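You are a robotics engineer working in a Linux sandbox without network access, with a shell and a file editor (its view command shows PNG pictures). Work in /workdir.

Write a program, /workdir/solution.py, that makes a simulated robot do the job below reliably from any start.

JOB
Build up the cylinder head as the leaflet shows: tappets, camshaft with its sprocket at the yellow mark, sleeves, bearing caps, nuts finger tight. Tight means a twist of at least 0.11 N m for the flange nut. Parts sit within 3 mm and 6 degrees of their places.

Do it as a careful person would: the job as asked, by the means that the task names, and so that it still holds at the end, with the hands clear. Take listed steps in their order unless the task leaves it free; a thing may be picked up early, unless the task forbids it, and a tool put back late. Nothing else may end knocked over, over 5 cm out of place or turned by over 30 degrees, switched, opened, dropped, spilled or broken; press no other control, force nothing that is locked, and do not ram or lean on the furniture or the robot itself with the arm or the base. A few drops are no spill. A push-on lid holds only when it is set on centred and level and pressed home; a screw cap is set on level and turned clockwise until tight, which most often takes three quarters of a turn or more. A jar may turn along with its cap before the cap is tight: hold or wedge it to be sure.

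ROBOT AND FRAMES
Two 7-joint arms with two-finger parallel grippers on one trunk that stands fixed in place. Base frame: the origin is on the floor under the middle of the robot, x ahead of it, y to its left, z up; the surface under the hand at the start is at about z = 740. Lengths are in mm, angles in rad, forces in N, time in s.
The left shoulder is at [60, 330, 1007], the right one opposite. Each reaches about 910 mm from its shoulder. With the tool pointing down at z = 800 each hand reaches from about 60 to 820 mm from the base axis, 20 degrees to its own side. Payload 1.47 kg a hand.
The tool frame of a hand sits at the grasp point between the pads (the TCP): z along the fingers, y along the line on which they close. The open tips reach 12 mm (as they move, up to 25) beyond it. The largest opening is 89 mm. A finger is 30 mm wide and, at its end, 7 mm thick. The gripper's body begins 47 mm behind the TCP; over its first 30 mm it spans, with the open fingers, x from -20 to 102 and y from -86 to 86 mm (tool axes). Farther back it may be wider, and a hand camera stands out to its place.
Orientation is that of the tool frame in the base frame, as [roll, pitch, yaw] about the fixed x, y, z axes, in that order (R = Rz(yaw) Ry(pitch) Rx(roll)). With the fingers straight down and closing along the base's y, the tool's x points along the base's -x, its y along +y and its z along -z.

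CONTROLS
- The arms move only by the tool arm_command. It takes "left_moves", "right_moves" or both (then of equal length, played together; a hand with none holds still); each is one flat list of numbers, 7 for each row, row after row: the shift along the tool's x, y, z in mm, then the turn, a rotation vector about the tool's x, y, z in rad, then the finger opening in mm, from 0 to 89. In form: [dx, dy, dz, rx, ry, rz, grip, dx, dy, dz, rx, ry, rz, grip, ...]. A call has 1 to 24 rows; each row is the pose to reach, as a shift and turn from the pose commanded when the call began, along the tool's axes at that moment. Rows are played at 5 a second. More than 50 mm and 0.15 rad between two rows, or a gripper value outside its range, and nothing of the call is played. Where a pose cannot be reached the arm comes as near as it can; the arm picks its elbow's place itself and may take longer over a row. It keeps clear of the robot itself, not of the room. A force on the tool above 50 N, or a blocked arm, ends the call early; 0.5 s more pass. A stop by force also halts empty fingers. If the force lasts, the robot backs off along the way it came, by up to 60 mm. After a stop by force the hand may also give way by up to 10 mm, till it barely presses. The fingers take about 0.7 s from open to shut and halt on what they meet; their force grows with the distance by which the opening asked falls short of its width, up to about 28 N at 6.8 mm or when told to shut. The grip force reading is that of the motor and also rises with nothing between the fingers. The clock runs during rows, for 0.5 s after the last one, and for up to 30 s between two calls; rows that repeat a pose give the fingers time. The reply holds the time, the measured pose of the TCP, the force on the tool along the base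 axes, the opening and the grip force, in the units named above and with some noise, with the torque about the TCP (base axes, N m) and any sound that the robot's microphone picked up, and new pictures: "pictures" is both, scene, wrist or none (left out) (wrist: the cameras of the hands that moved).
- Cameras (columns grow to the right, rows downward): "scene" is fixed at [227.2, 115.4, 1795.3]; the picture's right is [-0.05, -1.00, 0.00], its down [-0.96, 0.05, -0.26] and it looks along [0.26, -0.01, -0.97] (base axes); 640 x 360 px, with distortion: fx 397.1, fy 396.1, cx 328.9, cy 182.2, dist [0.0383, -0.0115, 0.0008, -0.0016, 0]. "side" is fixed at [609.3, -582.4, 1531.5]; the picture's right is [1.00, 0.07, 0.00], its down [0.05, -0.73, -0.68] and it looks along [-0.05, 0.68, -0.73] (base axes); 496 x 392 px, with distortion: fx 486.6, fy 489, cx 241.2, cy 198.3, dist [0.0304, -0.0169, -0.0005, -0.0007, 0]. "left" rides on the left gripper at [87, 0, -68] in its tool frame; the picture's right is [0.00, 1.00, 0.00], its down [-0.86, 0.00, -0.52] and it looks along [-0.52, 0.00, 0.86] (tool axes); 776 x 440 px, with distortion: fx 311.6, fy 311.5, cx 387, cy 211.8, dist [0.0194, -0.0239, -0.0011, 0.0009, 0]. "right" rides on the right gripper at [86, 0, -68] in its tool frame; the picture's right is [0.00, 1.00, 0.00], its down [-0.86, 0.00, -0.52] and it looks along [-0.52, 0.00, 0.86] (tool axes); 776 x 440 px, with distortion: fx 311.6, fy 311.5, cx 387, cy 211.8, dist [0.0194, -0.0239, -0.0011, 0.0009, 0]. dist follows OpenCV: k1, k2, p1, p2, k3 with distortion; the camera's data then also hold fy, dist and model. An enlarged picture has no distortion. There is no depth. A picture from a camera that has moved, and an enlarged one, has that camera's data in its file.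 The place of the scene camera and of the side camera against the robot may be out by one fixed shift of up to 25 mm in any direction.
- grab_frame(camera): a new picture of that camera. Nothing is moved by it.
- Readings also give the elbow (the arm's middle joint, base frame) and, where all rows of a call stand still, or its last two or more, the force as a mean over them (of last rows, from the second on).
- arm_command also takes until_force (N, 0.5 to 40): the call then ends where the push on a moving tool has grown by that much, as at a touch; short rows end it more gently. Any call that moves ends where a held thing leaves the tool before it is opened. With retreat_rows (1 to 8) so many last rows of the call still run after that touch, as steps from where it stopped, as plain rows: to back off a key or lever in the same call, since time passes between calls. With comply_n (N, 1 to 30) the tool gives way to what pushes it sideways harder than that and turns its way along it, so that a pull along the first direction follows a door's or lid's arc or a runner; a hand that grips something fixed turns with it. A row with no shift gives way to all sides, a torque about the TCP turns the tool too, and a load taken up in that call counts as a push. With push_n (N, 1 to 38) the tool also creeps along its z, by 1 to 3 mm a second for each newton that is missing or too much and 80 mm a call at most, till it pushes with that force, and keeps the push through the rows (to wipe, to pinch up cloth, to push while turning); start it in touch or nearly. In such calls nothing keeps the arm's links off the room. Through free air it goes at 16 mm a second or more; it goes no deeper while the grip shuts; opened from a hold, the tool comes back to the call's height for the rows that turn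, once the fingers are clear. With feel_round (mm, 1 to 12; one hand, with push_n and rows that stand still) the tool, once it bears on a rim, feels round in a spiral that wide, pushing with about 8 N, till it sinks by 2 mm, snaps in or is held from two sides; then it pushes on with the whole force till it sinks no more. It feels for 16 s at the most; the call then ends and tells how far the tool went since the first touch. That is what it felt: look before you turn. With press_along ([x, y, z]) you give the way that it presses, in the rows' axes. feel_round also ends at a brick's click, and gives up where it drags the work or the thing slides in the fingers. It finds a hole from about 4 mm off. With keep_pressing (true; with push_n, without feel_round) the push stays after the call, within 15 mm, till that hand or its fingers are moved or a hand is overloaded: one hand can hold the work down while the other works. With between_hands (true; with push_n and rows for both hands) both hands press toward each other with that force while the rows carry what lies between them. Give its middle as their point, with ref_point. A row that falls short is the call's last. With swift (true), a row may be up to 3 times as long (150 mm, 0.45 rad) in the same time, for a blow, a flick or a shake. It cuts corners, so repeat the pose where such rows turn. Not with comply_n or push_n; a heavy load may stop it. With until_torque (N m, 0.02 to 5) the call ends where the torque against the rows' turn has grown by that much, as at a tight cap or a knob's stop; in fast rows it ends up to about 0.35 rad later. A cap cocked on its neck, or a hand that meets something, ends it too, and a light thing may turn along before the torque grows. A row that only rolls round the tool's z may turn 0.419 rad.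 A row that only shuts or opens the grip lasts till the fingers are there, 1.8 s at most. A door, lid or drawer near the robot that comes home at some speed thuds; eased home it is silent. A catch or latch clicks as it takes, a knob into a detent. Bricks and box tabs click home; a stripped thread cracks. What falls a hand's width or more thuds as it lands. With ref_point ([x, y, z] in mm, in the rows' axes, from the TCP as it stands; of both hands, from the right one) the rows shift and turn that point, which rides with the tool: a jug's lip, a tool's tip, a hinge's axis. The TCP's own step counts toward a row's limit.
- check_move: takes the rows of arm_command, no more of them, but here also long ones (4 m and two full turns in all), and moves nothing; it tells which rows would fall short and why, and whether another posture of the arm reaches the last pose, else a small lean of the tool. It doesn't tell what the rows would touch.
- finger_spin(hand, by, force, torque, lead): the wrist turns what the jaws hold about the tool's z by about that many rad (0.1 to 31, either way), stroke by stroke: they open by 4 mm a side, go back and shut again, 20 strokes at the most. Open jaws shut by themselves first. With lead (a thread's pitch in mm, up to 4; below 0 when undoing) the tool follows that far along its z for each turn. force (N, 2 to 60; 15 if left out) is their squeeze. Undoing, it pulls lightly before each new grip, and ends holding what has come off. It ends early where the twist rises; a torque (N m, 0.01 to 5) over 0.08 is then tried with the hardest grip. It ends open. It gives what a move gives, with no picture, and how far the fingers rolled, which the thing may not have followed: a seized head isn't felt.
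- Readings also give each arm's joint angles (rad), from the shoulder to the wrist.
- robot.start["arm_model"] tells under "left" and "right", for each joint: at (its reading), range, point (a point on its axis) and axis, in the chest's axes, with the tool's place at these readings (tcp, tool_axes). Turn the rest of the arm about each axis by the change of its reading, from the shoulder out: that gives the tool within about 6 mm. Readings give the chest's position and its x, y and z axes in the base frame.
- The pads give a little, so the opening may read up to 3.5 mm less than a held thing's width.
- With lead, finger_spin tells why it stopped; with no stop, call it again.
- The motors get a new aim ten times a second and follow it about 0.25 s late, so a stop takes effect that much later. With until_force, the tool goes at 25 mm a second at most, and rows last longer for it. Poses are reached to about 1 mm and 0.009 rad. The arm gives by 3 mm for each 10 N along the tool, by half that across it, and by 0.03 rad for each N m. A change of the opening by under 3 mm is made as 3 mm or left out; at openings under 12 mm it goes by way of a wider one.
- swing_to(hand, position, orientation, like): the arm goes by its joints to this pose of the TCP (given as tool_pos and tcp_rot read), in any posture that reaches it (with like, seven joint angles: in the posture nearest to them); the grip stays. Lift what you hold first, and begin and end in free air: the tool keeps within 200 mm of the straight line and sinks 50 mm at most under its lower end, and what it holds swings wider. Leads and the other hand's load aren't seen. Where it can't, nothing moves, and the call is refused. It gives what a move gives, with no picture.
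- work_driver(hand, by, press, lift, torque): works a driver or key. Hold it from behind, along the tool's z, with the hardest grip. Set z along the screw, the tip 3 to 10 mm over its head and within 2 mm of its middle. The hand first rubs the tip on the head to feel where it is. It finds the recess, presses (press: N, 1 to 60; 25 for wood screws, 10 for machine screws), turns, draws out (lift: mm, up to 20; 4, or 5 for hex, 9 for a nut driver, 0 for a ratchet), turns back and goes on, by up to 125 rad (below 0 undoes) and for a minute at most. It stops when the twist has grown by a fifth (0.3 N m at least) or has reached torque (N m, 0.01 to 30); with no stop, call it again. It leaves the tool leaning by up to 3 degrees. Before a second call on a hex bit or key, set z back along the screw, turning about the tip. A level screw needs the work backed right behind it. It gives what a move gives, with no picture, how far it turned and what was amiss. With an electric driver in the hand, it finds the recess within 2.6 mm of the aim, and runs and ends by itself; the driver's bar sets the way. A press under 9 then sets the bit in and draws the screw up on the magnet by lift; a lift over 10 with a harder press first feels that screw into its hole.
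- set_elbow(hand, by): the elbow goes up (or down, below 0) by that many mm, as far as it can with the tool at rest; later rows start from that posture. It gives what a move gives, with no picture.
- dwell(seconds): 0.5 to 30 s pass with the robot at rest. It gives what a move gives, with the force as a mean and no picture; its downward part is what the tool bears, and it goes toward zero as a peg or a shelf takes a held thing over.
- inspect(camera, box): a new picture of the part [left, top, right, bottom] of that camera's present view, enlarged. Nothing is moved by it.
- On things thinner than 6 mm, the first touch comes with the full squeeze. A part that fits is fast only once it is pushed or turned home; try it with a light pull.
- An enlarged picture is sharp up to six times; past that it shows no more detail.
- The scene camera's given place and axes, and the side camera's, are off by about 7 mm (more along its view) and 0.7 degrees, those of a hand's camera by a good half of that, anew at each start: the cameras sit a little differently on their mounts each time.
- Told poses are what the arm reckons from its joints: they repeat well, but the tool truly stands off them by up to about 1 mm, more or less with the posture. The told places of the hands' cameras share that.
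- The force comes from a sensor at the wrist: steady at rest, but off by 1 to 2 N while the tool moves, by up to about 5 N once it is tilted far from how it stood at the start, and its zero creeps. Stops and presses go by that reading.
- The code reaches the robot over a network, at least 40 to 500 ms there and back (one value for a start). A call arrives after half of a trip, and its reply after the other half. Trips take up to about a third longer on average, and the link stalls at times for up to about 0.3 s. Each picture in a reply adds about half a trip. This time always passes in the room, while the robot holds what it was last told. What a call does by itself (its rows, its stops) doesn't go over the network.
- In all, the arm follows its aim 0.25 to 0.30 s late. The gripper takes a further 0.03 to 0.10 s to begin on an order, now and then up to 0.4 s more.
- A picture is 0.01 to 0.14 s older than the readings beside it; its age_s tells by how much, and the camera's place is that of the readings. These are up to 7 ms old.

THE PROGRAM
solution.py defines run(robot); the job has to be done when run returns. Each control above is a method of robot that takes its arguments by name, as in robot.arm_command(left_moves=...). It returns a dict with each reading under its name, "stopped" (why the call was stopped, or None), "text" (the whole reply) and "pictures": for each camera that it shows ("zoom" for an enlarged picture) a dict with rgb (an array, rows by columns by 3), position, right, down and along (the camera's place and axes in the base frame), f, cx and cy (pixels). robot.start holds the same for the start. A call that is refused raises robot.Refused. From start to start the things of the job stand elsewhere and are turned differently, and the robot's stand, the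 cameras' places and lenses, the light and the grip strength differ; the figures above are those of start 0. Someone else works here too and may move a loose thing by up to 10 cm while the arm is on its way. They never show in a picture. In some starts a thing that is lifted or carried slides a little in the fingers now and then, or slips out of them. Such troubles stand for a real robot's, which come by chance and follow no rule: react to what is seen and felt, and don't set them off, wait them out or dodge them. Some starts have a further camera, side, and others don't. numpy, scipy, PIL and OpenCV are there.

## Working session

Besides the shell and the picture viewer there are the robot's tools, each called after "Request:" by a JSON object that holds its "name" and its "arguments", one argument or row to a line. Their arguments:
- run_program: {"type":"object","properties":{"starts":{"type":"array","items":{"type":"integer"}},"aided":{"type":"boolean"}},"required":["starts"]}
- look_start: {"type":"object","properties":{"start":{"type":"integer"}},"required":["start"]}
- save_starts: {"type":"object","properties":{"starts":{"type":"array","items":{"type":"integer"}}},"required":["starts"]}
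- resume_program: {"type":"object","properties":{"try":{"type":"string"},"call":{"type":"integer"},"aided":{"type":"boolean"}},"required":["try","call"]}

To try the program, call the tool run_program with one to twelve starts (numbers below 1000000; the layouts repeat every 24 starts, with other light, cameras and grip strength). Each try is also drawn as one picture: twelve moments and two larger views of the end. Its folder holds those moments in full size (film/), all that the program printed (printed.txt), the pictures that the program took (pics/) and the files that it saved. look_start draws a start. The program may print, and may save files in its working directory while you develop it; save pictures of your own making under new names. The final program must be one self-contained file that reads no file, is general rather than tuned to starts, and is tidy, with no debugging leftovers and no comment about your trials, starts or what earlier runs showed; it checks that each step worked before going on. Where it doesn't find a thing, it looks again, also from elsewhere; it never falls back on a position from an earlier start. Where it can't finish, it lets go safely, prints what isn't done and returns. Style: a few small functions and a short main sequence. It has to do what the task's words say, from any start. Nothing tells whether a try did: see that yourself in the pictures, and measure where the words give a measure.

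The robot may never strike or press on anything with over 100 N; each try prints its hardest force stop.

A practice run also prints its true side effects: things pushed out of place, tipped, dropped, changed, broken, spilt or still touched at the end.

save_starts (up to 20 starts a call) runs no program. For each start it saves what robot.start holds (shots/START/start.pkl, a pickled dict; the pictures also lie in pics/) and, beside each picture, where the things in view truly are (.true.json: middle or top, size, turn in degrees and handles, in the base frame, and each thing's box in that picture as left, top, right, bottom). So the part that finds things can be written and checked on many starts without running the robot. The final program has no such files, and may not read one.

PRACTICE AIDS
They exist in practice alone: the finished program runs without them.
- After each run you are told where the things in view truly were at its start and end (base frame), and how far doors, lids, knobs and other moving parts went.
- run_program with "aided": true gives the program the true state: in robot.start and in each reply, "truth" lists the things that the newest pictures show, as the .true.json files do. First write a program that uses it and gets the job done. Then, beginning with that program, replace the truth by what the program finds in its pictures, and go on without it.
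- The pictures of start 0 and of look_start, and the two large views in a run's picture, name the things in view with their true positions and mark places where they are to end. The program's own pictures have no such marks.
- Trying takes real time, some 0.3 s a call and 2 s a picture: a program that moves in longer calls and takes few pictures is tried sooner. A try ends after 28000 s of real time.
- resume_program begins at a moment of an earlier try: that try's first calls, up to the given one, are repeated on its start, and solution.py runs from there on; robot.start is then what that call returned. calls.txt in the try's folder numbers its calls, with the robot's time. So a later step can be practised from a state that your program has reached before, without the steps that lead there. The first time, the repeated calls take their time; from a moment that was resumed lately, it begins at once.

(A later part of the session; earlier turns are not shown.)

Request:
{"name": "run_program", "arguments": {
  "starts": [0,1,2,3,4,5,6,7,8,9,10],
  "aided": true
}}

```text
start 0: the program ran to its end; ended at 47 s after 35 calls; force stops 0; side effects: none; picture: runs/008_start0/film.png
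truly, at the start (base frame, mm): small tappet middle [468.0, 260.0, 754.0], turned 34.0 degrees; large tappet middle [439.0, 50.0, 754.0], turned 5.0 degrees; large tappet middle [467.0, -10.0, 754.0], turned -71.0 degrees; small tappet middle [419.0, 204.0, 754.0], turned -128.0 degrees; small tappet middle [472.0, 105.0, 754.0], turned -176.0 degrees; large tappet middle [500.0, -145.0, 754.0], turned -95.0 degrees; camshaft middle [544.0, 51.0, 774.0], turned -87.0 degrees; dowel sleeve middle [457.0, 325.0, 748.0], turned -48.0 degrees; bearing cap middle [615.0, 351.0, 750.0], turned -121.0 degrees; dowel sleeve middle [555.0, 277.0, 748.0], turned 46.0 degrees; bearing cap middle [747.0, 364.0, 750.0], turned 74.0 degrees; flange nut middle [615.0, -173.0, 746.0], turned 3.0 degrees; flange nut middle [611.0, -133.0, 746.0], turned -50.0 degrees; flange nut middle [670.0, -209.0, 746.0], turned -29.0 degrees; flange nut middle [590.0, -211.0, 746.0], turned 65.0 degrees; camshaft rest middle [542.0, 67.0, 757.0], turned -87.0 degrees
truly, at the end (base frame, mm): small tappet middle [468.0, 260.0, 754.0], turned 34.0 degrees; large tappet middle [439.0, 50.0, 754.0], turned 5.0 degrees; large tappet middle [467.0, -10.0, 754.0], turned -71.0 degrees; small tappet middle [419.0, 204.0, 754.0], turned -128.0 degrees; small tappet middle [472.0, 105.0, 754.0], turned -176.0 degrees; large tappet middle [500.0, -145.0, 754.0], turned -95.0 degrees; camshaft middle [544.0, 51.0, 774.0], turned -87.0 degrees; dowel sleeve middle [457.0, 325.0, 748.0], turned -48.0 degrees; bearing cap middle [615.0, 351.0, 750.0], turned -121.0 degrees; dowel sleeve middle [555.0, 277.0, 748.0], turned 46.0 degrees; bearing cap middle [747.0, 364.0, 750.0], turned 74.0 degrees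; flange nut middle [615.0, -173.0, 746.0], turned 3.0 degrees; flange nut middle [611.0, -133.0, 746.0], turned -50.0 degrees; flange nut middle [670.0, -209.0, 746.0], turned -29.0 degrees; flange nut middle [590.0, -211.0, 746.0], turned 65.0 degrees; plug boot middle [452.0, -327.0, 749.0], turned -178.0 degrees
 fit_head right [676.36  92.83 743.4 ] 0.88 comfort 69 [-0.4  -0.41  0.96  2.04  0.06  0.89  0.57]
 fit_head right [675.93  93.16 742.95] 0.88 comfort 12 [ 0.16  0.84  0.96  0.88 -0.7   1.57  0.42]
 fit_head right [677.83  92.69 742.99] 0.87 comfort 18 [ 0.52  0.81  0.64  0.93 -0.94  1.59  1.71]
 fit_head right [673.42  92.74 740.95] 0.87 comfort 10 [-0.01  0.62  0.87  1.57 -1.09  0.65  0.91]
 fit_head right [673.04  89.53 742.34] 0.83 comfort 19 [-0.12  1.08  1.29  0.96 -0.67  1.27 -0.76]
right HEAD [676.47  89.97 739.38] -88.52 [ 0.99 -3.07  2.69 -1.82  1.98 -0.52]
 fit_head left [675.99  90.03 745.42] 0.88 comfort 38 [ 0.1   0.54  0.38  1.17 -0.21  1.38  0.2 ]
 fit_head left [674.8   93.67 745.56] 0.84 comfort 80 [-0.41  0.5   0.74  1.52  0.14  1.02 -1.19]
 fit_head left [672.5   91.09 746.81] 0.81 comfort 13 [ 0.35  0.51  0.07  1.55 -0.31  0.41  0.38]
 fit_head left [675.2   87.85 745.93] 0.85 comfort 55 [ 0.78  0.55 -0.26  1.28 -0.38  1.26  1.51]
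left HEAD [676.6   90.75 739.67] -88.35 [-1.35 -0.67  6.14  2.28  0.42  0.06]

start 1: the program crashed; ended at 45 s after 28 calls; force stops 0; side effects: none; picture: runs/008_start1/film.png
truly, at the start (base frame, mm): small tappet middle [458.0, 168.0, 754.0], turned -21.0 degrees; large tappet middle [477.0, -54.0, 754.0], turned -102.0 degrees; large tappet middle [510.0, -229.0, 754.0], turned -111.0 degrees; small tappet middle [475.0, 92.0, 754.0], turned -133.0 degrees; small tappet middle [475.0, 16.0, 754.0], turned -159.0 degrees; large tappet middle [451.0, -239.0, 754.0], turned -104.0 degrees; camshaft middle [546.0, -7.0, 774.0], turned -89.0 degrees; dowel sleeve middle [555.0, 260.0, 748.0], turned -161.0 degrees; bearing cap middle [614.0, 304.0, 750.0], turned 85.0 degrees; dowel sleeve middle [515.0, 221.0, 748.0], turned -95.0 degrees; bearing cap middle [636.0, 236.0, 750.0], turned 73.0 degrees; flange nut middle [624.0, -197.0, 746.0], turned -157.0 degrees; flange nut middle [745.0, -246.0, 746.0], turned 91.0 degrees; flange nut middle [636.0, -315.0, 746.0], turned -16.0 degrees; flange nut middle [776.0, -197.0, 746.0], turned 158.0 degrees; camshaft rest middle [545.0, 9.0, 757.0], turned -89.0 degrees
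truly, at the end (base frame, mm): small tappet middle [458.0, 168.0, 754.0], turned -21.0 degrees; large tappet middle [477.0, -54.0, 754.0], turned -102.0 degrees; large tappet middle [510.0, -229.0, 754.0], turned -111.0 degrees; small tappet middle [475.0, 92.0, 754.0], turned -133.0 degrees; small tappet middle [475.0, 16.0, 754.0], turned -159.0 degrees; large tappet middle [451.0, -239.0, 754.0], turned -104.0 degrees; camshaft middle [546.0, -7.0, 774.0], turned -89.0 degrees; dowel sleeve middle [555.0, 260.0, 748.0], turned -161.0 degrees; bearing cap middle [614.0, 304.0, 750.0], turned 85.0 degrees; dowel sleeve middle [515.0, 221.0, 748.0], turned -95.0 degrees; bearing cap middle [636.0, 236.0, 750.0], turned 73.0 degrees; flange nut middle [624.0, -197.0, 746.0], turned -157.0 degrees; flange nut middle [745.0, -246.0, 746.0], turned 91.0 degrees; flange nut middle [636.0, -315.0, 746.0], turned -16.0 degrees; flange nut middle [776.0, -197.0, 746.0], turned 158.0 degrees; camshaft rest middle [545.0, 9.0, 757.0], turned -89.0 degrees
 fit_head right [683.43  -7.4  745.04] 0.9 comfort 69 [-0.4  -0.41  0.96  2.04  0.04  0.89  0.58]
 fit_head right [686.03  -5.03 743.79] 0.89 comfort 12 [ 0.05  0.83  0.91  0.88 -0.66  1.56  0.37]
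 fit_head right [681.26  -7.08 744.05] 0.88 comfort 11 [ 0.45  0.84  0.57  0.85 -0.91  1.57  1.64]
 fit_head right [683.48  -6.53 743.71] 0.87 comfort 11 [-0.1   0.64  0.82  1.53 -1.03  0.62  0.82]
 fit_head right [684.35  -2.87 744.33] 0.82 comfort 54 [-0.46  1.01  1.38  1.26 -0.65  1.2  -0.75]
right HEAD [681.82  -4.21 739.46] -87.56 [ 1.68 -1.9   4.77 -2.69 -3.43  0.97]
 fit_head left [677.62  -4.21 742.1 ] 0.47 comfort 18 [ 0.23  0.68  0.46  0.97 -0.31  1.45  0.25]
 fit_head left [679.62  -0.93 748.71] 0.84 comfort 51 [-0.23  0.72  0.85  1.27 -0.11  1.07 -1.  ]
 fit_head left [677.34  -3.96 747.99] 0.85 comfort 12 [ 0.39  0.48  0.18  1.58 -0.47  0.43  0.54]
 fit_head left [683.13  -5.07 741.71] 0.46 comfort 14 [ 0.77  0.76 -0.1   0.93 -0.43  1.41  1.51]
Traceback (most recent call last):
  File "solution.py", line 574, in run
    calibrate(h,guess);print(h.side,'HEAD',h.head[:3,3],np.degrees(heading(h.head)).round(2),to_twist(h.correction)*[1,1,1,300,300,300])
    ~~~~~~~~~^^^^^^^^^
  File "solution.py", line 552, in calibrate
    raise Trouble(f"the {hand.side} camera did not see the head well")
<run_path>.Trouble: the left camera did not see the head well

start 2: the program ran to its end; ended at 47 s after 35 calls; force stops 0; side effects: none; picture: runs/008_start2/film.png
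truly, at the start (base frame, mm): small tappet middle [441.0, 132.0, 754.0], turned -34.0 degrees; large tappet middle [443.0, -82.0, 754.0], turned -90.0 degrees; large tappet middle [464.0, -171.0, 754.0], turned -111.0 degrees; small tappet middle [501.0, 126.0, 754.0], turned -94.0 degrees; small tappet middle [460.0, 74.0, 754.0], turned 4.0 degrees; large tappet middle [471.0, -258.0, 754.0], turned -14.0 degrees; camshaft middle [554.0, -64.0, 774.0], turned -99.0 degrees; dowel sleeve middle [465.0, 218.0, 748.0], turned -65.0 degrees; bearing cap middle [591.0, 226.0, 750.0], turned -54.0 degrees; dowel sleeve middle [539.0, 160.0, 748.0], turned -108.0 degrees; bearing cap middle [718.0, 198.0, 750.0], turned -169.0 degrees; flange nut middle [564.0, -255.0, 746.0], turned -68.0 degrees; flange nut middle [726.0, -283.0, 746.0], turned -132.0 degrees; flange nut middle [620.0, -390.0, 746.0], turned -173.0 degrees; flange nut middle [634.0, -331.0, 746.0], turned -79.0 degrees; camshaft rest middle [556.0, -48.0, 757.0], turned -99.0 degrees
truly, at the end (base frame, mm): small tappet middle [441.0, 132.0, 754.0], turned -34.0 degrees; large tappet middle [443.0, -82.0, 754.0], turned -90.0 degrees; large tappet middle [464.0, -171.0, 754.0], turned -111.0 degrees; small tappet middle [501.0, 126.0, 754.0], turned -94.0 degrees; small tappet middle [460.0, 74.0, 754.0], turned 4.0 degrees; large tappet middle [471.0, -258.0, 754.0], turned -14.0 degrees; camshaft middle [554.0, -64.0, 774.0], turned -99.0 degrees; dowel sleeve middle [465.0, 218.0, 748.0], turned -65.0 degrees; bearing cap middle [591.0, 226.0, 750.0], turned -54.0 degrees; dowel sleeve middle [539.0, 160.0, 748.0], turned -108.0 degrees; bearing cap middle [718.0, 198.0, 750.0], turned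 -169.0 degrees; flange nut middle [564.0, -255.0, 746.0], turned -68.0 degrees; flange nut middle [726.0, -283.0, 746.0], turned -132.0 degrees; flange nut middle [620.0, -390.0, 746.0], turned -173.0 degrees; flange nut middle [634.0, -331.0, 746.0], turned -79.0 degrees; plug boot middle [434.0, -458.0, 749.0], turned 177.0 degrees
 fit_head right [686.38 -63.34 746.45] 0.84 comfort 70 [-0.39 -0.39  0.96  2.03  0.03  0.89  0.59]
 fit_head right [691.02 -62.78 745.81] 0.84 comfort 25 [-0.09  0.74  0.88  1.03 -0.58  1.48  0.35]
 fit_head right [687.26 -60.31 744.36] 0.81 comfort 33 [ 0.31  0.7   0.56  1.07 -0.85  1.49  1.68]
 fit_head right [685.78 -61.53 745.3 ] 0.76 comfort 10 [-0.16  0.63  0.79  1.53 -0.98  0.59  0.77]
 fit_head right [688.93 -63.16 745.59] 0.76 comfort 72 [-0.62  0.97  1.4   1.38 -0.61  1.16 -0.76]
right HEAD [689.06 -60.9  738.69] -92.38 [ 2.98 -1.83  6.61  0.23 -3.14 -2.64]
 fit_head left [694.93 -65.95 740.05] 0.81 comfort 15 [ 0.28  0.69  0.49  0.95 -0.33  1.47  0.28]
 fit_head left [687.56 -66.43 739.89] 0.77 comfort 26 [-0.07  0.85  0.86  1.05 -0.21  1.15 -0.94]
 fit_head left [693.61 -65.01 741.23] 0.79 comfort 12 [ 0.43  0.5   0.22  1.57 -0.55  0.45  0.61]
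 fit_head left [695.88 -57.67 741.39] 0.81 comfort 18 [ 0.8   0.73 -0.03  0.96 -0.48  1.42  1.55]
left HEAD [689.5  -59.7  739.07] -92.5 [-0.91  2.01  1.91 -3.62 -1.71 -0.78]

start 3: the program ran to its end; ended at 53 s after 35 calls; force stops 0; side effects: none; picture: runs/008_start3/film.png
truly, at the start (base frame, mm): small tappet middle [418.0, 199.0, 754.0], turned 176.0 degrees; large tappet middle [383.0, -56.0, 754.0], turned -93.0 degrees; large tappet middle [395.0, -120.0, 754.0], turned -94.0 degrees; small tappet middle [420.0, 142.0, 754.0], turned -103.0 degrees; small tappet middle [387.0, 28.0, 754.0], turned 73.0 degrees; large tappet middle [370.0, -208.0, 754.0], turned -116.0 degrees; camshaft middle [488.0, -43.0, 774.0], turned -97.0 degrees; dowel sleeve middle [443.0, 272.0, 748.0], turned -118.0 degrees; bearing cap middle [746.0, 221.0, 750.0], turned 162.0 degrees; dowel sleeve middle [477.0, 238.0, 748.0], turned -125.0 degrees; bearing cap middle [593.0, 222.0, 750.0], turned -87.0 degrees; flange nut middle [572.0, -224.0, 746.0], turned -64.0 degrees; flange nut middle [705.0, -224.0, 746.0], turned 36.0 degrees; flange nut middle [612.0, -304.0, 746.0], turned 17.0 degrees; flange nut middle [476.0, -307.0, 746.0], turned -168.0 degrees; camshaft rest middle [490.0, -27.0, 757.0], turned -97.0 degrees
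truly, at the end (base frame, mm): small tappet middle [418.0, 199.0, 754.0], turned 176.0 degrees; large tappet middle [383.0, -56.0, 754.0], turned -93.0 degrees; large tappet middle [395.0, -120.0, 754.0], turned -94.0 degrees; small tappet middle [420.0, 142.0, 754.0], turned -103.0 degrees; small tappet middle [387.0, 28.0, 754.0], turned 73.0 degrees; large tappet middle [370.0, -208.0, 754.0], turned -116.0 degrees; camshaft middle [488.0, -43.0, 774.0], turned -97.0 degrees; dowel sleeve middle [443.0, 272.0, 748.0], turned -118.0 degrees; bearing cap middle [746.0, 221.0, 750.0], turned 162.0 degrees; dowel sleeve middle [477.0, 238.0, 748.0], turned -125.0 degrees; bearing cap middle [593.0, 222.0, 750.0], turned -87.0 degrees; flange nut middle [572.0, -224.0, 746.0], turned -64.0 degrees; flange nut middle [705.0, -224.0, 746.0], turned 36.0 degrees; flange nut middle [612.0, -304.0, 746.0], turned 17.0 degrees; flange nut middle [476.0, -307.0, 746.0], turned -168.0 degrees; plug boot middle [365.0, -418.0, 749.0], turned 178.0 degrees
 fit_head right [616.38 -19.18 745.9 ] 0.89 comfort 69 [-0.4  -0.41  0.96  2.04  0.05  0.88  0.57]
 fit_head right [620.44 -17.92 746.13] 0.87 comfort 65 [-0.2   0.56  0.98  1.35 -0.5   1.37  0.41]
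 fit_head right [618.03 -17.97 746.76] 0.87 comfort 68 [ 0.29  0.56  0.66  1.33 -0.85  1.45  1.78]
 fit_head right [616.33 -19.74 747.87] 0.86 comfort 13 [-0.06  0.64  0.83  1.53 -1.03  0.63  0.85]
 fit_head right [618.72 -19.47 746.93] 0.83 comfort 75 [-0.73  0.94  1.52  1.63 -0.64  1.09 -0.68]
right HEAD [618.84 -18.44 739.74] -92.33 [ 1.87  0.64  7.5   1.81 -1.71  0.22]
 fit_head left [621.51 -16.54 734.03] 0.88 comfort 46 [ 0.19  0.53  0.52  1.23 -0.29  1.36  0.29]
 fit_head left [622.78 -21.42 733.64] 0.83 comfort 77 [-0.35  0.51  0.91  1.58  0.04  0.96 -1.07]
 fit_head left [625.39 -16.33 734.03] 0.78 comfort 11 [ 0.5   0.47  0.14  1.59 -0.49  0.43  0.59]
 fit_head left [619.61 -14.24 733.81] 0.83 comfort 47 [ 0.86  0.57 -0.1   1.23 -0.46  1.34  1.59]
left HEAD [619.32 -18.68 739.61] -92.38 [ 6.31  1.44 -5.35 -1.48 -2.32 -1.52]

start 4: the program ran to its end; ended at 58 s after 35 calls; force stops 0; side effects: none; picture: runs/008_start4/film.png
truly, at the start (base frame, mm): small tappet middle [458.0, 161.0, 754.0], turned 2.0 degrees; large tappet middle [465.0, -25.0, 754.0], turned 150.0 degrees; large tappet middle [539.0, -204.0, 754.0], turned -76.0 degrees; small tappet middle [423.0, 81.0, 754.0], turned 74.0 degrees; small tappet middle [482.0, 93.0, 754.0], turned -16.0 degrees; large tappet middle [464.0, -154.0, 754.0], turned 51.0 degrees; camshaft middle [576.0, -9.0, 774.0], turned -84.0 degrees; dowel sleeve middle [491.0, 280.0, 748.0], turned 35.0 degrees; bearing cap middle [752.0, 256.0, 750.0], turned -13.0 degrees; dowel sleeve middle [526.0, 227.0, 748.0], turned -1.0 degrees; bearing cap middle [660.0, 268.0, 750.0], turned 156.0 degrees; flange nut middle [614.0, -208.0, 746.0], turned 132.0 degrees; flange nut middle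 [824.0, -245.0, 746.0], turned -152.0 degrees; flange nut middle [546.0, -300.0, 746.0], turned 147.0 degrees; flange nut middle [759.0, -314.0, 746.0], turned -105.0 degrees
truly, at the end (base frame, mm): small tappet middle [458.0, 161.0, 754.0], turned 2.0 degrees; large tappet middle [465.0, -25.0, 754.0], turned 150.0 degrees; large tappet middle [539.0, -204.0, 754.0], turned -76.0 degrees; small tappet middle [423.0, 81.0, 754.0], turned 74.0 degrees; small tappet middle [482.0, 93.0, 754.0], turned -16.0 degrees; large tappet middle [464.0, -154.0, 754.0], turned 51.0 degrees; camshaft middle [576.0, -9.0, 774.0], turned -84.0 degrees; dowel sleeve middle [491.0, 280.0, 748.0], turned 35.0 degrees; bearing cap middle [752.0, 256.0, 750.0], turned -13.0 degrees; dowel sleeve middle [526.0, 227.0, 748.0], turned -1.0 degrees; bearing cap middle [660.0, 268.0, 750.0], turned 156.0 degrees; flange nut middle [614.0, -208.0, 746.0], turned 132.0 degrees; flange nut middle [824.0, -245.0, 746.0], turned -152.0 degrees; flange nut middle [546.0, -300.0, 746.0], turned 147.0 degrees; flange nut middle [759.0, -314.0, 746.0], turned -105.0 degrees; plug boot middle [481.0, -416.0, 749.0], turned -178.0 degrees
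 fit_head right [702.93   3.13 744.46] 0.88 comfort 69 [-0.41 -0.41  0.96  2.04  0.06  0.88  0.57]
 fit_head right [705.54   3.24 744.75] 0.86 comfort 10 [ 0.07  0.84  0.92  0.86 -0.68  1.57  0.37]
 fit_head right [704.05   2.75 744.92] 0.89 comfort 20 [ 0.42  0.79  0.56  0.95 -0.89  1.53  1.67]
 fit_head right [703.55   1.2  744.95] 0.87 comfort 13 [-0.11  0.66  0.84  1.51 -1.04  0.64  0.82]
 fit_head right [704.4    1.32 745.1 ] 0.84 comfort 35 [-0.35  1.04  1.33  1.12 -0.65  1.24 -0.78]
right HEAD [704.71   1.99 740.02] -88.0 [ 0.37 -0.36  4.96  0.41 -0.24  1.94]
 fit_head left [698.93   3.52 736.52] 0.84 comfort 14 [ 0.21  0.7   0.44  0.93 -0.29  1.47  0.23]
 fit_head left [703.95   6.67 733.47] 0.83 comfort 38 [-0.2   0.77  0.82  1.17 -0.12  1.11 -1.  ]
 fit_head left [702.59   3.66 732.59] 0.85 comfort 12 [ 0.38  0.49  0.17  1.58 -0.46  0.43  0.52]
 fit_head left [701.62  -0.61 733.71] 0.81 comfort 13 [ 0.75  0.78 -0.12  0.9  -0.42  1.42  1.5 ]
left HEAD [704.76   2.55 739.57] -87.9 [ 1.03 -5.6  -6.02 -1.4  -0.96 -1.87]

start 5: the program ran to its end; ended at 50 s after 35 calls; force stops 0; side effects: none; picture: runs/008_start5/film.png
truly, at the start (base frame, mm): small tappet middle [617.0, 214.0, 754.0], turned 116.0 degrees; large tappet middle [469.0, -71.0, 754.0], turned -30.0 degrees; large tappet middle [452.0, -162.0, 754.0], turned -70.0 degrees; small tappet middle [478.0, 161.0, 754.0], turned -101.0 degrees; small tappet middle [478.0, 0.0, 754.0], turned 61.0 degrees; large tappet middle [471.0, -252.0, 754.0], turned -144.0 degrees; camshaft middle [571.0, -59.0, 774.0], turned -91.0 degrees; dowel sleeve middle [564.0, 234.0, 748.0], turned 80.0 degrees; bearing cap middle [704.0, 223.0, 750.0], turned -128.0 degrees; dowel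 sleeve middle [462.0, 100.0, 748.0], turned -120.0 degrees; bearing cap middle [739.0, 160.0, 750.0], turned -82.0 degrees; flange nut middle [642.0, -276.0, 746.0], turned -129.0 degrees; flange nut middle [718.0, -242.0, 746.0], turned -154.0 degrees; flange nut middle [584.0, -252.0, 746.0], turned -43.0 degrees; flange nut middle [670.0, -323.0, 746.0], turned -42.0 degrees
truly, at the end (base frame, mm): small tappet middle [617.0, 214.0, 754.0], turned 116.0 degrees; large tappet middle [469.0, -71.0, 754.0], turned -30.0 degrees; large tappet middle [452.0, -162.0, 754.0], turned -70.0 degrees; small tappet middle [478.0, 161.0, 754.0], turned -101.0 degrees; small tappet middle [478.0, 0.0, 754.0], turned 61.0 degrees; large tappet middle [471.0, -252.0, 754.0], turned -144.0 degrees; camshaft middle [571.0, -59.0, 774.0], turned -91.0 degrees; dowel sleeve middle [564.0, 234.0, 748.0], turned 80.0 degrees; bearing cap middle [704.0, 223.0, 750.0], turned -128.0 degrees; dowel sleeve middle [462.0, 100.0, 748.0], turned -120.0 degrees; bearing cap middle [739.0, 160.0, 750.0], turned -82.0 degrees; flange nut middle [642.0, -276.0, 746.0], turned -129.0 degrees; flange nut middle [718.0, -242.0, 746.0], turned -154.0 degrees; flange nut middle [584.0, -252.0, 746.0], turned -43.0 degrees; flange nut middle [670.0, -323.0, 746.0], turned -42.0 degrees; plug boot middle [448.0, -440.0, 749.0], turned 179.0 degrees
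 fit_head right [698.64 -37.09 740.84] 0.81 comfort 68 [-0.4  -0.41  0.96  2.04  0.06  0.88  0.58]
 fit_head right [699.11 -36.21 739.17] 0.82 comfort 12 [ 0.01  0.82  0.89  0.88 -0.64  1.57  0.34]
 fit_head right [697.31 -38.49 739.85] 0.78 comfort 14 [ 0.4   0.83  0.56  0.88 -0.91  1.55  1.64]
 fit_head right [699.56 -36.13 740.68] 0.77 comfort 11 [-0.14  0.64  0.81  1.52 -1.    0.61  0.79]
 fit_head right [698.06 -33.41 740.37] 0.76 comfort 52 [-0.49  1.    1.35  1.25 -0.61  1.2  -0.78]
right HEAD [696.05 -35.7  740.29] -91.41 [-1.41  1.37 -0.13 -1.1   0.05  0.32]
 fit_head left [703.59 -37.27 746.19] 0.87 comfort 18 [ 0.25  0.68  0.48  0.97 -0.33  1.46  0.28]
 fit_head left [700.66 -40.46 747.33] 0.88 comfort 27 [-0.12  0.84  0.86  1.07 -0.19  1.15 -0.97]
 fit_head left [700.43 -33.82 747.38] 0.89 comfort 12 [ 0.39  0.48  0.21  1.59 -0.53  0.44  0.59]
 fit_head left [698.6  -28.62 740.7 ] 0.49 comfort 13 [ 0.77  0.76 -0.04  0.91 -0.46  1.43  1.53]
left HEAD [696.21 -36.93 739.8 ] -91.5 [ 4.85  0.6   7.57 -2.53 -0.8  -2.83]

start 6: the program ran to its end; ended at 43 s after 35 calls; force stops 0; side effects: none; picture: runs/008_start6/film.png
truly, at the start (base frame, mm): small tappet middle [443.0, 110.0, 754.0], turned -67.0 degrees; large tappet middle [425.0, -74.0, 754.0], turned 167.0 degrees; large tappet middle [459.0, -134.0, 754.0], turned -88.0 degrees; small tappet middle [433.0, 56.0, 754.0], turned -95.0 degrees; small tappet middle [461.0, -10.0, 754.0], turned 135.0 degrees; large tappet middle [505.0, -186.0, 754.0], turned 29.0 degrees; camshaft middle [539.0, 8.0, 774.0], turned -87.0 degrees; dowel sleeve middle [453.0, 183.0, 748.0], turned 44.0 degrees; bearing cap middle [598.0, 236.0, 750.0], turned -142.0 degrees; dowel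 sleeve middle [498.0, 249.0, 748.0], turned 56.0 degrees; bearing cap middle [675.0, 234.0, 750.0], turned -163.0 degrees; flange nut middle [523.0, -239.0, 746.0], turned -83.0 degrees; flange nut middle [616.0, -239.0, 746.0], turned -176.0 degrees; flange nut middle [554.0, -322.0, 746.0], turned 149.0 degrees; flange nut middle [692.0, -238.0, 746.0], turned -176.0 degrees; camshaft rest middle [537.0, 24.0, 757.0], turned -87.0 degrees
truly, at the end (base frame, mm): small tappet middle [443.0, 110.0, 754.0], turned -67.0 degrees; large tappet middle [425.0, -74.0, 754.0], turned 167.0 degrees; large tappet middle [459.0, -134.0, 754.0], turned -88.0 degrees; small tappet middle [433.0, 56.0, 754.0], turned -95.0 degrees; small tappet middle [461.0, -10.0, 754.0], turned 135.0 degrees; large tappet middle [505.0, -186.0, 754.0], turned 29.0 degrees; camshaft middle [539.0, 8.0, 774.0], turned -87.0 degrees; dowel sleeve middle [453.0, 183.0, 748.0], turned 44.0 degrees; bearing cap middle [598.0, 236.0, 750.0], turned -142.0 degrees; dowel sleeve middle [498.0, 249.0, 748.0], turned 56.0 degrees; bearing cap middle [675.0, 234.0, 750.0], turned -163.0 degrees; flange nut middle [523.0, -239.0, 746.0], turned -83.0 degrees; flange nut middle [616.0, -239.0, 746.0], turned -176.0 degrees; flange nut middle [554.0, -322.0, 746.0], turned 149.0 degrees; flange nut middle [692.0, -238.0, 746.0], turned -176.0 degrees; plug boot middle [461.0, -448.0, 749.0], turned -178.0 degrees
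 fit_head right [684.41 -36.22 745.12] 0.89 comfort 70 [-0.42 -0.41  0.97  2.03  0.06  0.9   0.56]
 fit_head right [689.05 -35.62 745.03] 0.87 comfort 15 [ 0.    0.81  0.9   0.91 -0.64  1.54  0.36]
 fit_head right [682.02 -32.95 744.84] 0.81 comfort 25 [ 0.36  0.76  0.58  0.99 -0.89  1.52  1.67]
 fit_head right [685.08 -35.38 744.05] 0.81 comfort 9 [-0.15  0.63  0.82  1.54 -1.02  0.6   0.8 ]
 fit_head right [689.97 -33.76 744.81] 0.8 comfort 63 [-0.54  0.98  1.38  1.32 -0.61  1.18 -0.76]
right HEAD [686.28 -31.17 739.13] -88.29 [-4.68 -3.34  5.51 -1.28  0.37 -1.64]
 fit_head left [687.62 -30.28 736.13] 0.87 comfort 14 [ 0.26  0.7   0.48  0.93 -0.34  1.47  0.27]
 fit_head left [688.68 -33.06 736.96] 0.85 comfort 38 [-0.15  0.79  0.87  1.16 -0.17  1.11 -0.96]
 fit_head left [688.98 -31.24 737.07] 0.89 comfort 11 [ 0.4   0.47  0.21  1.6  -0.52  0.43  0.58]
 fit_head left [686.12 -29.02 736.65] 0.84 comfort 15 [ 0.78  0.75 -0.05  0.93 -0.47  1.43  1.54]
left HEAD [686.41 -31.62 739.79] -88.5 [ 1.07  1.26 -2.95 -0.5   0.52  0.68]

start 7: the program ran to its end; ended at 56 s after 35 calls; force stops 0; side effects: none; picture: runs/008_start7/film.png
truly, at the start (base frame, mm): small tappet middle [503.0, 33.0, 754.0], turned -78.0 degrees; large tappet middle [390.0, -132.0, 754.0], turned -67.0 degrees; large tappet middle [408.0, -206.0, 754.0], turned -105.0 degrees; small tappet middle [473.0, 138.0, 754.0], turned 63.0 degrees; small tappet middle [395.0, -39.0, 754.0], turned -83.0 degrees; large tappet middle [497.0, -388.0, 754.0], turned 72.0 degrees; camshaft middle [496.0, -163.0, 774.0], turned -92.0 degrees; dowel sleeve middle [580.0, 210.0, 748.0], turned -132.0 degrees; bearing cap middle [659.0, 210.0, 750.0], turned -49.0 degrees; dowel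 sleeve middle [396.0, 15.0, 748.0], turned 164.0 degrees; bearing cap middle [705.0, 108.0, 750.0], turned -91.0 degrees; flange nut middle [584.0, -371.0, 746.0], turned -160.0 degrees; flange nut middle [621.0, -305.0, 746.0], turned 22.0 degrees; flange nut middle [583.0, -485.0, 746.0], turned 162.0 degrees; flange nut middle [637.0, -387.0, 746.0], turned 10.0 degrees; camshaft rest middle [496.0, -147.0, 757.0], turned -92.0 degrees
truly, at the end (base frame, mm): small tappet middle [503.0, 33.0, 754.0], turned -78.0 degrees; large tappet middle [390.0, -132.0, 754.0], turned -67.0 degrees; large tappet middle [408.0, -206.0, 754.0], turned -105.0 degrees; small tappet middle [473.0, 138.0, 754.0], turned 63.0 degrees; small tappet middle [395.0, -39.0, 754.0], turned -83.0 degrees; large tappet middle [497.0, -388.0, 754.0], turned 72.0 degrees; camshaft middle [496.0, -163.0, 774.0], turned -92.0 degrees; dowel sleeve middle [580.0, 210.0, 748.0], turned -132.0 degrees; bearing cap middle [659.0, 210.0, 750.0], turned -49.0 degrees; dowel sleeve middle [396.0, 15.0, 748.0], turned 164.0 degrees; bearing cap middle [705.0, 108.0, 750.0], turned -91.0 degrees; flange nut middle [584.0, -371.0, 746.0], turned -160.0 degrees; flange nut middle [621.0, -305.0, 746.0], turned 22.0 degrees; flange nut middle [583.0, -485.0, 746.0], turned 162.0 degrees; flange nut middle [637.0, -387.0, 746.0], turned 10.0 degrees; plug boot middle [408.0, -499.0, 749.0], turned -179.0 degrees
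 fit_head right [643.47 -83.28 739.06] 0.93 comfort 68 [-0.39 -0.4   0.96  2.04  0.04  0.88  0.59]
 fit_head right [643.53 -83.96 738.22] 0.92 comfort 64 [-0.28  0.56  0.95  1.34 -0.48  1.37  0.36]
 fit_head right [644.28 -86.9  739.04] 0.89 comfort 76 [ 0.19  0.52  0.63  1.39 -0.81  1.41  1.76]
 fit_head right [643.81 -84.49 739.83] 0.93 comfort 9 [-0.18  0.64  0.82  1.53 -1.01  0.6   0.79]
 fit_head right [640.54 -83.23 739.46] 0.87 comfort 77 [-0.83  0.92  1.51  1.62 -0.6   1.1  -0.73]
right HEAD [641.48 -86.14 739.48] -89.38 [-1.27  2.36  0.08 -0.08  2.18  0.44]
 fit_head left [640.11 -83.39 736.18] 0.91 comfort 14 [ 0.32  0.71  0.52  0.92 -0.36  1.48  0.3 ]
 fit_head left [643.37 -84.4  735.28] 0.88 comfort 50 [-0.14  0.76  0.93  1.26 -0.2   1.07 -0.92]
 fit_head left [642.26 -84.4  735.09] 0.91 comfort 10 [ 0.47  0.45  0.24  1.62 -0.6   0.44  0.69]
 fit_head left [639.9  -85.53 735.26] 0.88 comfort 11 [ 0.84  0.78  0.01  0.89 -0.51  1.46  1.56]
left HEAD [641.92 -85.95 739.86] -89.36 [ 0.31 -1.7  -4.6  -0.44  0.98 -0.02]

start 8: the program ran to its end; ended at 45 s after 35 calls; force stops 0; side effects: none; picture: runs/008_start8/film.png
truly, at the start (base frame, mm): small tappet middle [474.0, 70.0, 754.0], turned -139.0 degrees; large tappet middle [457.0, -163.0, 754.0], turned 167.0 degrees; large tappet middle [399.0, -191.0, 754.0], turned -6.0 degrees; small tappet middle [427.0, -13.0, 754.0], turned 68.0 degrees; small tappet middle [475.0, -95.0, 754.0], turned -97.0 degrees; large tappet middle [464.0, -267.0, 754.0], turned -53.0 degrees; camshaft middle [548.0, -72.0, 774.0], turned -87.0 degrees; dowel sleeve middle [541.0, 193.0, 748.0], turned 114.0 degrees; bearing cap middle [697.0, 171.0, 750.0], turned 76.0 degrees; dowel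 sleeve middle [556.0, 137.0, 748.0], turned 115.0 degrees; bearing cap middle [698.0, 113.0, 750.0], turned -63.0 degrees; flange nut middle [576.0, -278.0, 746.0], turned 19.0 degrees; flange nut middle [702.0, -337.0, 746.0], turned 46.0 degrees; flange nut middle [531.0, -266.0, 746.0], turned -73.0 degrees; flange nut middle [644.0, -487.0, 746.0], turned -9.0 degrees; camshaft rest middle [546.0, -57.0, 757.0], turned -87.0 degrees
truly, at the end (base frame, mm): small tappet middle [474.0, 70.0, 754.0], turned -139.0 degrees; large tappet middle [457.0, -163.0, 754.0], turned 167.0 degrees; large tappet middle [399.0, -191.0, 754.0], turned -6.0 degrees; small tappet middle [427.0, -13.0, 754.0], turned 68.0 degrees; small tappet middle [475.0, -95.0, 754.0], turned -97.0 degrees; large tappet middle [464.0, -267.0, 754.0], turned -53.0 degrees; camshaft middle [548.0, -72.0, 774.0], turned -87.0 degrees; dowel sleeve middle [541.0, 193.0, 748.0], turned 114.0 degrees; bearing cap middle [697.0, 171.0, 750.0], turned 76.0 degrees; dowel sleeve middle [556.0, 137.0, 748.0], turned 115.0 degrees; bearing cap middle [698.0, 113.0, 750.0], turned -63.0 degrees; flange nut middle [576.0, -278.0, 746.0], turned 19.0 degrees; flange nut middle [702.0, -337.0, 746.0], turned 46.0 degrees; flange nut middle [531.0, -266.0, 746.0], turned -73.0 degrees; flange nut middle [644.0, -487.0, 746.0], turned -9.0 degrees; plug boot middle [434.0, -508.0, 749.0], turned 179.0 degrees
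 fit_head right [ 668.73 -106.99  740.28] 0.9 comfort 69 [-0.39 -0.4   0.96  2.04  0.04  0.89  0.59]
 fit_head right [ 671.68 -107.42  742.01] 0.91 comfort 52 [-0.25  0.6   0.89  1.26 -0.49  1.4   0.34]
 fit_head right [665.23 -99.21 740.35] 0.9 comfort 65 [ 0.18  0.56  0.59  1.32 -0.81  1.4   1.72]
 fit_head right [ 671.62 -108.62  739.26] 0.78 comfort 12 [-0.21  0.64  0.78  1.5  -0.95  0.59  0.73]
 fit_head right [ 681.46 -106.26  740.57] 0.85 comfort 80 [-0.81  0.93  1.46  1.54 -0.58  1.12 -0.77]
right HEAD [675.16 -98.67 739.91] -90.52 [-5.35 -6.15  0.12  0.06 -2.23  1.38]
 fit_head left [678.59 -99.5  737.55] 0.9 comfort 11 [ 0.35  0.74  0.52  0.88 -0.37  1.5   0.3 ]
 fit_head left [ 677.52 -102.4   737.79] 0.9 comfort 17 [ 0.02  0.91  0.89  0.96 -0.28  1.19 -0.9 ]
 fit_head left [ 678.77 -101.23  737.99] 0.88 comfort 10 [ 0.45  0.47  0.27  1.61 -0.61  0.45  0.68]
 fit_head left [677.03 -97.41 738.08] 0.9 comfort 15 [ 0.83  0.75  0.03  0.93 -0.52  1.45  1.58]
left HEAD [ 675.95 -100.37  739.91] -90.85 [ 2.92  0.7  -2.26 -1.59 -1.52  1.71]

start 9: the program ran to its end; ended at 56 s after 35 calls; force stops 0; side effects: none; picture: runs/008_start9/film.png
truly, at the start (base frame, mm): small tappet middle [507.0, 179.0, 754.0], turned -51.0 degrees; large tappet middle [506.0, 33.0, 754.0], turned -91.0 degrees; large tappet middle [480.0, -27.0, 754.0], turned -30.0 degrees; small tappet middle [450.0, 139.0, 754.0], turned 90.0 degrees; small tappet middle [453.0, 63.0, 754.0], turned 5.0 degrees; large tappet middle [532.0, -86.0, 754.0], turned -81.0 degrees; camshaft middle [600.0, -28.0, 774.0], turned -84.0 degrees; dowel sleeve middle [517.0, 361.0, 748.0], turned 124.0 degrees; bearing cap middle [586.0, 334.0, 750.0], turned 155.0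 degrees; dowel sleeve middle [540.0, 226.0, 748.0], turned -111.0 degrees; bearing cap middle [703.0, 314.0, 750.0], turned 14.0 degrees; flange nut middle [672.0, -135.0, 746.0], turned 86.0 degrees; flange nut middle [817.0, -105.0, 746.0], turned 44.0 degrees; flange nut middle [688.0, -218.0, 746.0], turned 8.0 degrees; flange nut middle [803.0, -217.0, 746.0], turned -61.0 degrees; camshaft rest middle [598.0, -13.0, 757.0], turned -84.0 degrees
truly, at the end (base frame, mm): small tappet middle [507.0, 179.0, 754.0], turned -51.0 degrees; large tappet middle [506.0, 33.0, 754.0], turned -91.0 degrees; large tappet middle [480.0, -27.0, 754.0], turned -30.0 degrees; small tappet middle [450.0, 139.0, 754.0], turned 90.0 degrees; small tappet middle [453.0, 63.0, 754.0], turned 5.0 degrees; large tappet middle [532.0, -86.0, 754.0], turned -81.0 degrees; camshaft middle [600.0, -28.0, 774.0], turned -84.0 degrees; dowel sleeve middle [517.0, 361.0, 748.0], turned 124.0 degrees; bearing cap middle [586.0, 334.0, 750.0], turned 155.0 degrees; dowel sleeve middle [540.0, 226.0, 748.0], turned -111.0 degrees; bearing cap middle [703.0, 314.0, 750.0], turned 14.0 degrees; flange nut middle [672.0, -135.0, 746.0], turned 86.0 degrees; flange nut middle [817.0, -105.0, 746.0], turned 44.0 degrees; flange nut middle [688.0, -218.0, 746.0], turned 8.0 degrees; flange nut middle [803.0, -217.0, 746.0], turned -61.0 degrees; plug boot middle [513.0, -354.0, 749.0], turned -174.0 degrees
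 fit_head right [707.09  83.36 746.04] 0.87 comfort 69 [-0.41 -0.42  0.97  2.04  0.07  0.88  0.57]
 fit_head right [708.37  84.61 743.93] 0.87 comfort 17 [ 0.1   0.82  0.96  0.93 -0.69  1.55  0.42]
 fit_head right [708.43  80.46 745.87] 0.86 comfort 12 [ 0.52  0.85  0.61  0.85 -0.95  1.6   1.68]
 fit_head right [704.85  84.25 745.68] 0.83 comfort 12 [-0.03  0.65  0.86  1.53 -1.06  0.65  0.87]
 fit_head right [701.3   83.94 745.15] 0.81 comfort 17 [-0.13  1.08  1.29  0.93 -0.67  1.28 -0.78]
right HEAD [704.2   80.53 739.98] -83.76 [ 1.3   2.37  5.38 -0.54  1.43 -1.03]
 fit_head left [702.76  83.47 741.83] 0.87 comfort 12 [ 0.15  0.7   0.36  0.91 -0.25  1.47  0.19]
 fit_head left [706.51  83.02 740.25] 0.82 comfort 60 [-0.35  0.64  0.77  1.33  0.01  1.07 -1.11]
 fit_head left [702.74  85.1  739.07] 0.82 comfort 11 [ 0.31  0.48  0.11  1.59 -0.36  0.4   0.41]
 fit_head left [699.59  80.72 740.08] 0.83 comfort 24 [ 0.7   0.7  -0.2   1.03 -0.37  1.34  1.47]
left HEAD [703.43  80.1  739.83] -83.88 [ 3.09 -4.87  0.36 -2.07  0.48 -1.78]

start 10: the program ran to its end; ended at 56 s after 35 calls; force stops 0; side effects: none; picture: runs/008_start10/film.png
truly, at the start (base frame, mm): small tappet middle [439.0, 256.0, 754.0], turned 9.0 degrees; large tappet middle [419.0, -14.0, 754.0], turned -94.0 degrees; large tappet middle [395.0, -74.0, 754.0], turned 12.0 degrees; small tappet middle [550.0, 195.0, 754.0], turned -70.0 degrees; small tappet middle [441.0, 135.0, 754.0], turned 105.0 degrees; large tappet middle [490.0, -268.0, 754.0], turned -87.0 degrees; camshaft middle [517.0, -42.0, 774.0], turned -90.0 degrees; dowel sleeve middle [494.0, 300.0, 748.0], turned -50.0 degrees; bearing cap middle [580.0, 273.0, 750.0], turned 80.0 degrees; dowel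 sleeve middle [427.0, 178.0, 748.0], turned -136.0 degrees; bearing cap middle [765.0, 229.0, 750.0], turned -129.0 degrees; flange nut middle [585.0, -244.0, 746.0], turned -130.0 degrees; flange nut middle [699.0, -262.0, 746.0], turned 178.0 degrees; flange nut middle [617.0, -321.0, 746.0], turned 73.0 degrees; flange nut middle [780.0, -306.0, 746.0], turned -163.0 degrees; camshaft rest middle [517.0, -26.0, 757.0], turned -90.0 degrees
truly, at the end (base frame, mm): small tappet middle [439.0, 256.0, 754.0], turned 9.0 degrees; large tappet middle [419.0, -14.0, 754.0], turned -94.0 degrees; large tappet middle [395.0, -74.0, 754.0], turned 12.0 degrees; small tappet middle [550.0, 195.0, 754.0], turned -70.0 degrees; small tappet middle [441.0, 135.0, 754.0], turned 105.0 degrees; large tappet middle [490.0, -268.0, 754.0], turned -87.0 degrees; camshaft middle [517.0, -42.0, 774.0], turned -90.0 degrees; dowel sleeve middle [494.0, 300.0, 748.0], turned -50.0 degrees; bearing cap middle [580.0, 273.0, 750.0], turned 80.0 degrees; dowel sleeve middle [427.0, 178.0, 748.0], turned -136.0 degrees; bearing cap middle [765.0, 229.0, 750.0], turned -129.0 degrees; flange nut middle [585.0, -244.0, 746.0], turned -130.0 degrees; flange nut middle [699.0, -262.0, 746.0], turned 178.0 degrees; flange nut middle [617.0, -321.0, 746.0], turned 73.0 degrees; flange nut middle [780.0, -306.0, 746.0], turned -163.0 degrees; plug boot middle [412.0, -401.0, 749.0], turned 177.0 degrees
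 fit_head right [669.42  -1.83 748.  ] 0.84 comfort 69 [-0.41 -0.42  0.97  2.04  0.06  0.89  0.57]
 fit_head right [673.31  -0.23 747.3 ] 0.85 comfort 14 [ 0.04  0.82  0.93  0.91 -0.66  1.55  0.37]
 fit_head right [670.55   0.75 741.49] 0.44 comfort 21 [ 0.43  0.78  0.57  0.96 -0.89  1.53  1.68]
 fit_head right [668.42  -0.95 749.71] 0.8 comfort 13 [-0.08  0.66  0.84  1.51 -1.05  0.64  0.84]
 fit_head right [667.71  -1.51 748.95] 0.79 comfort 65 [-0.49  0.99  1.39  1.33 -0.64  1.17 -0.73]
right HEAD [669.12  -3.16 740.36] -92.81 [ 2.12  2.52  8.68  1.   -0.24 -1.02]
 fit_head left [671.79  -4.59 738.46] 0.9 comfort 12 [ 0.25  0.72  0.46  0.9  -0.33  1.48  0.26]
 fit_head left [667.79  -5.46 738.79] 0.86 comfort 63 [-0.29  0.67  0.88  1.35 -0.08  1.05 -1.02]
 fit_head left [671.47  -5.31 738.11] 0.8 comfort 12 [ 0.41  0.5   0.17  1.56 -0.48  0.43  0.55]
 fit_head left [672.84  -0.99 739.31] 0.86 comfort 18 [ 0.78  0.73 -0.1   0.96 -0.43  1.4   1.52]
left HEAD [669.04  -2.03 739.65] -92.78 [-4.08 -0.86 -0.52 -3.39  1.8   1.22]
```

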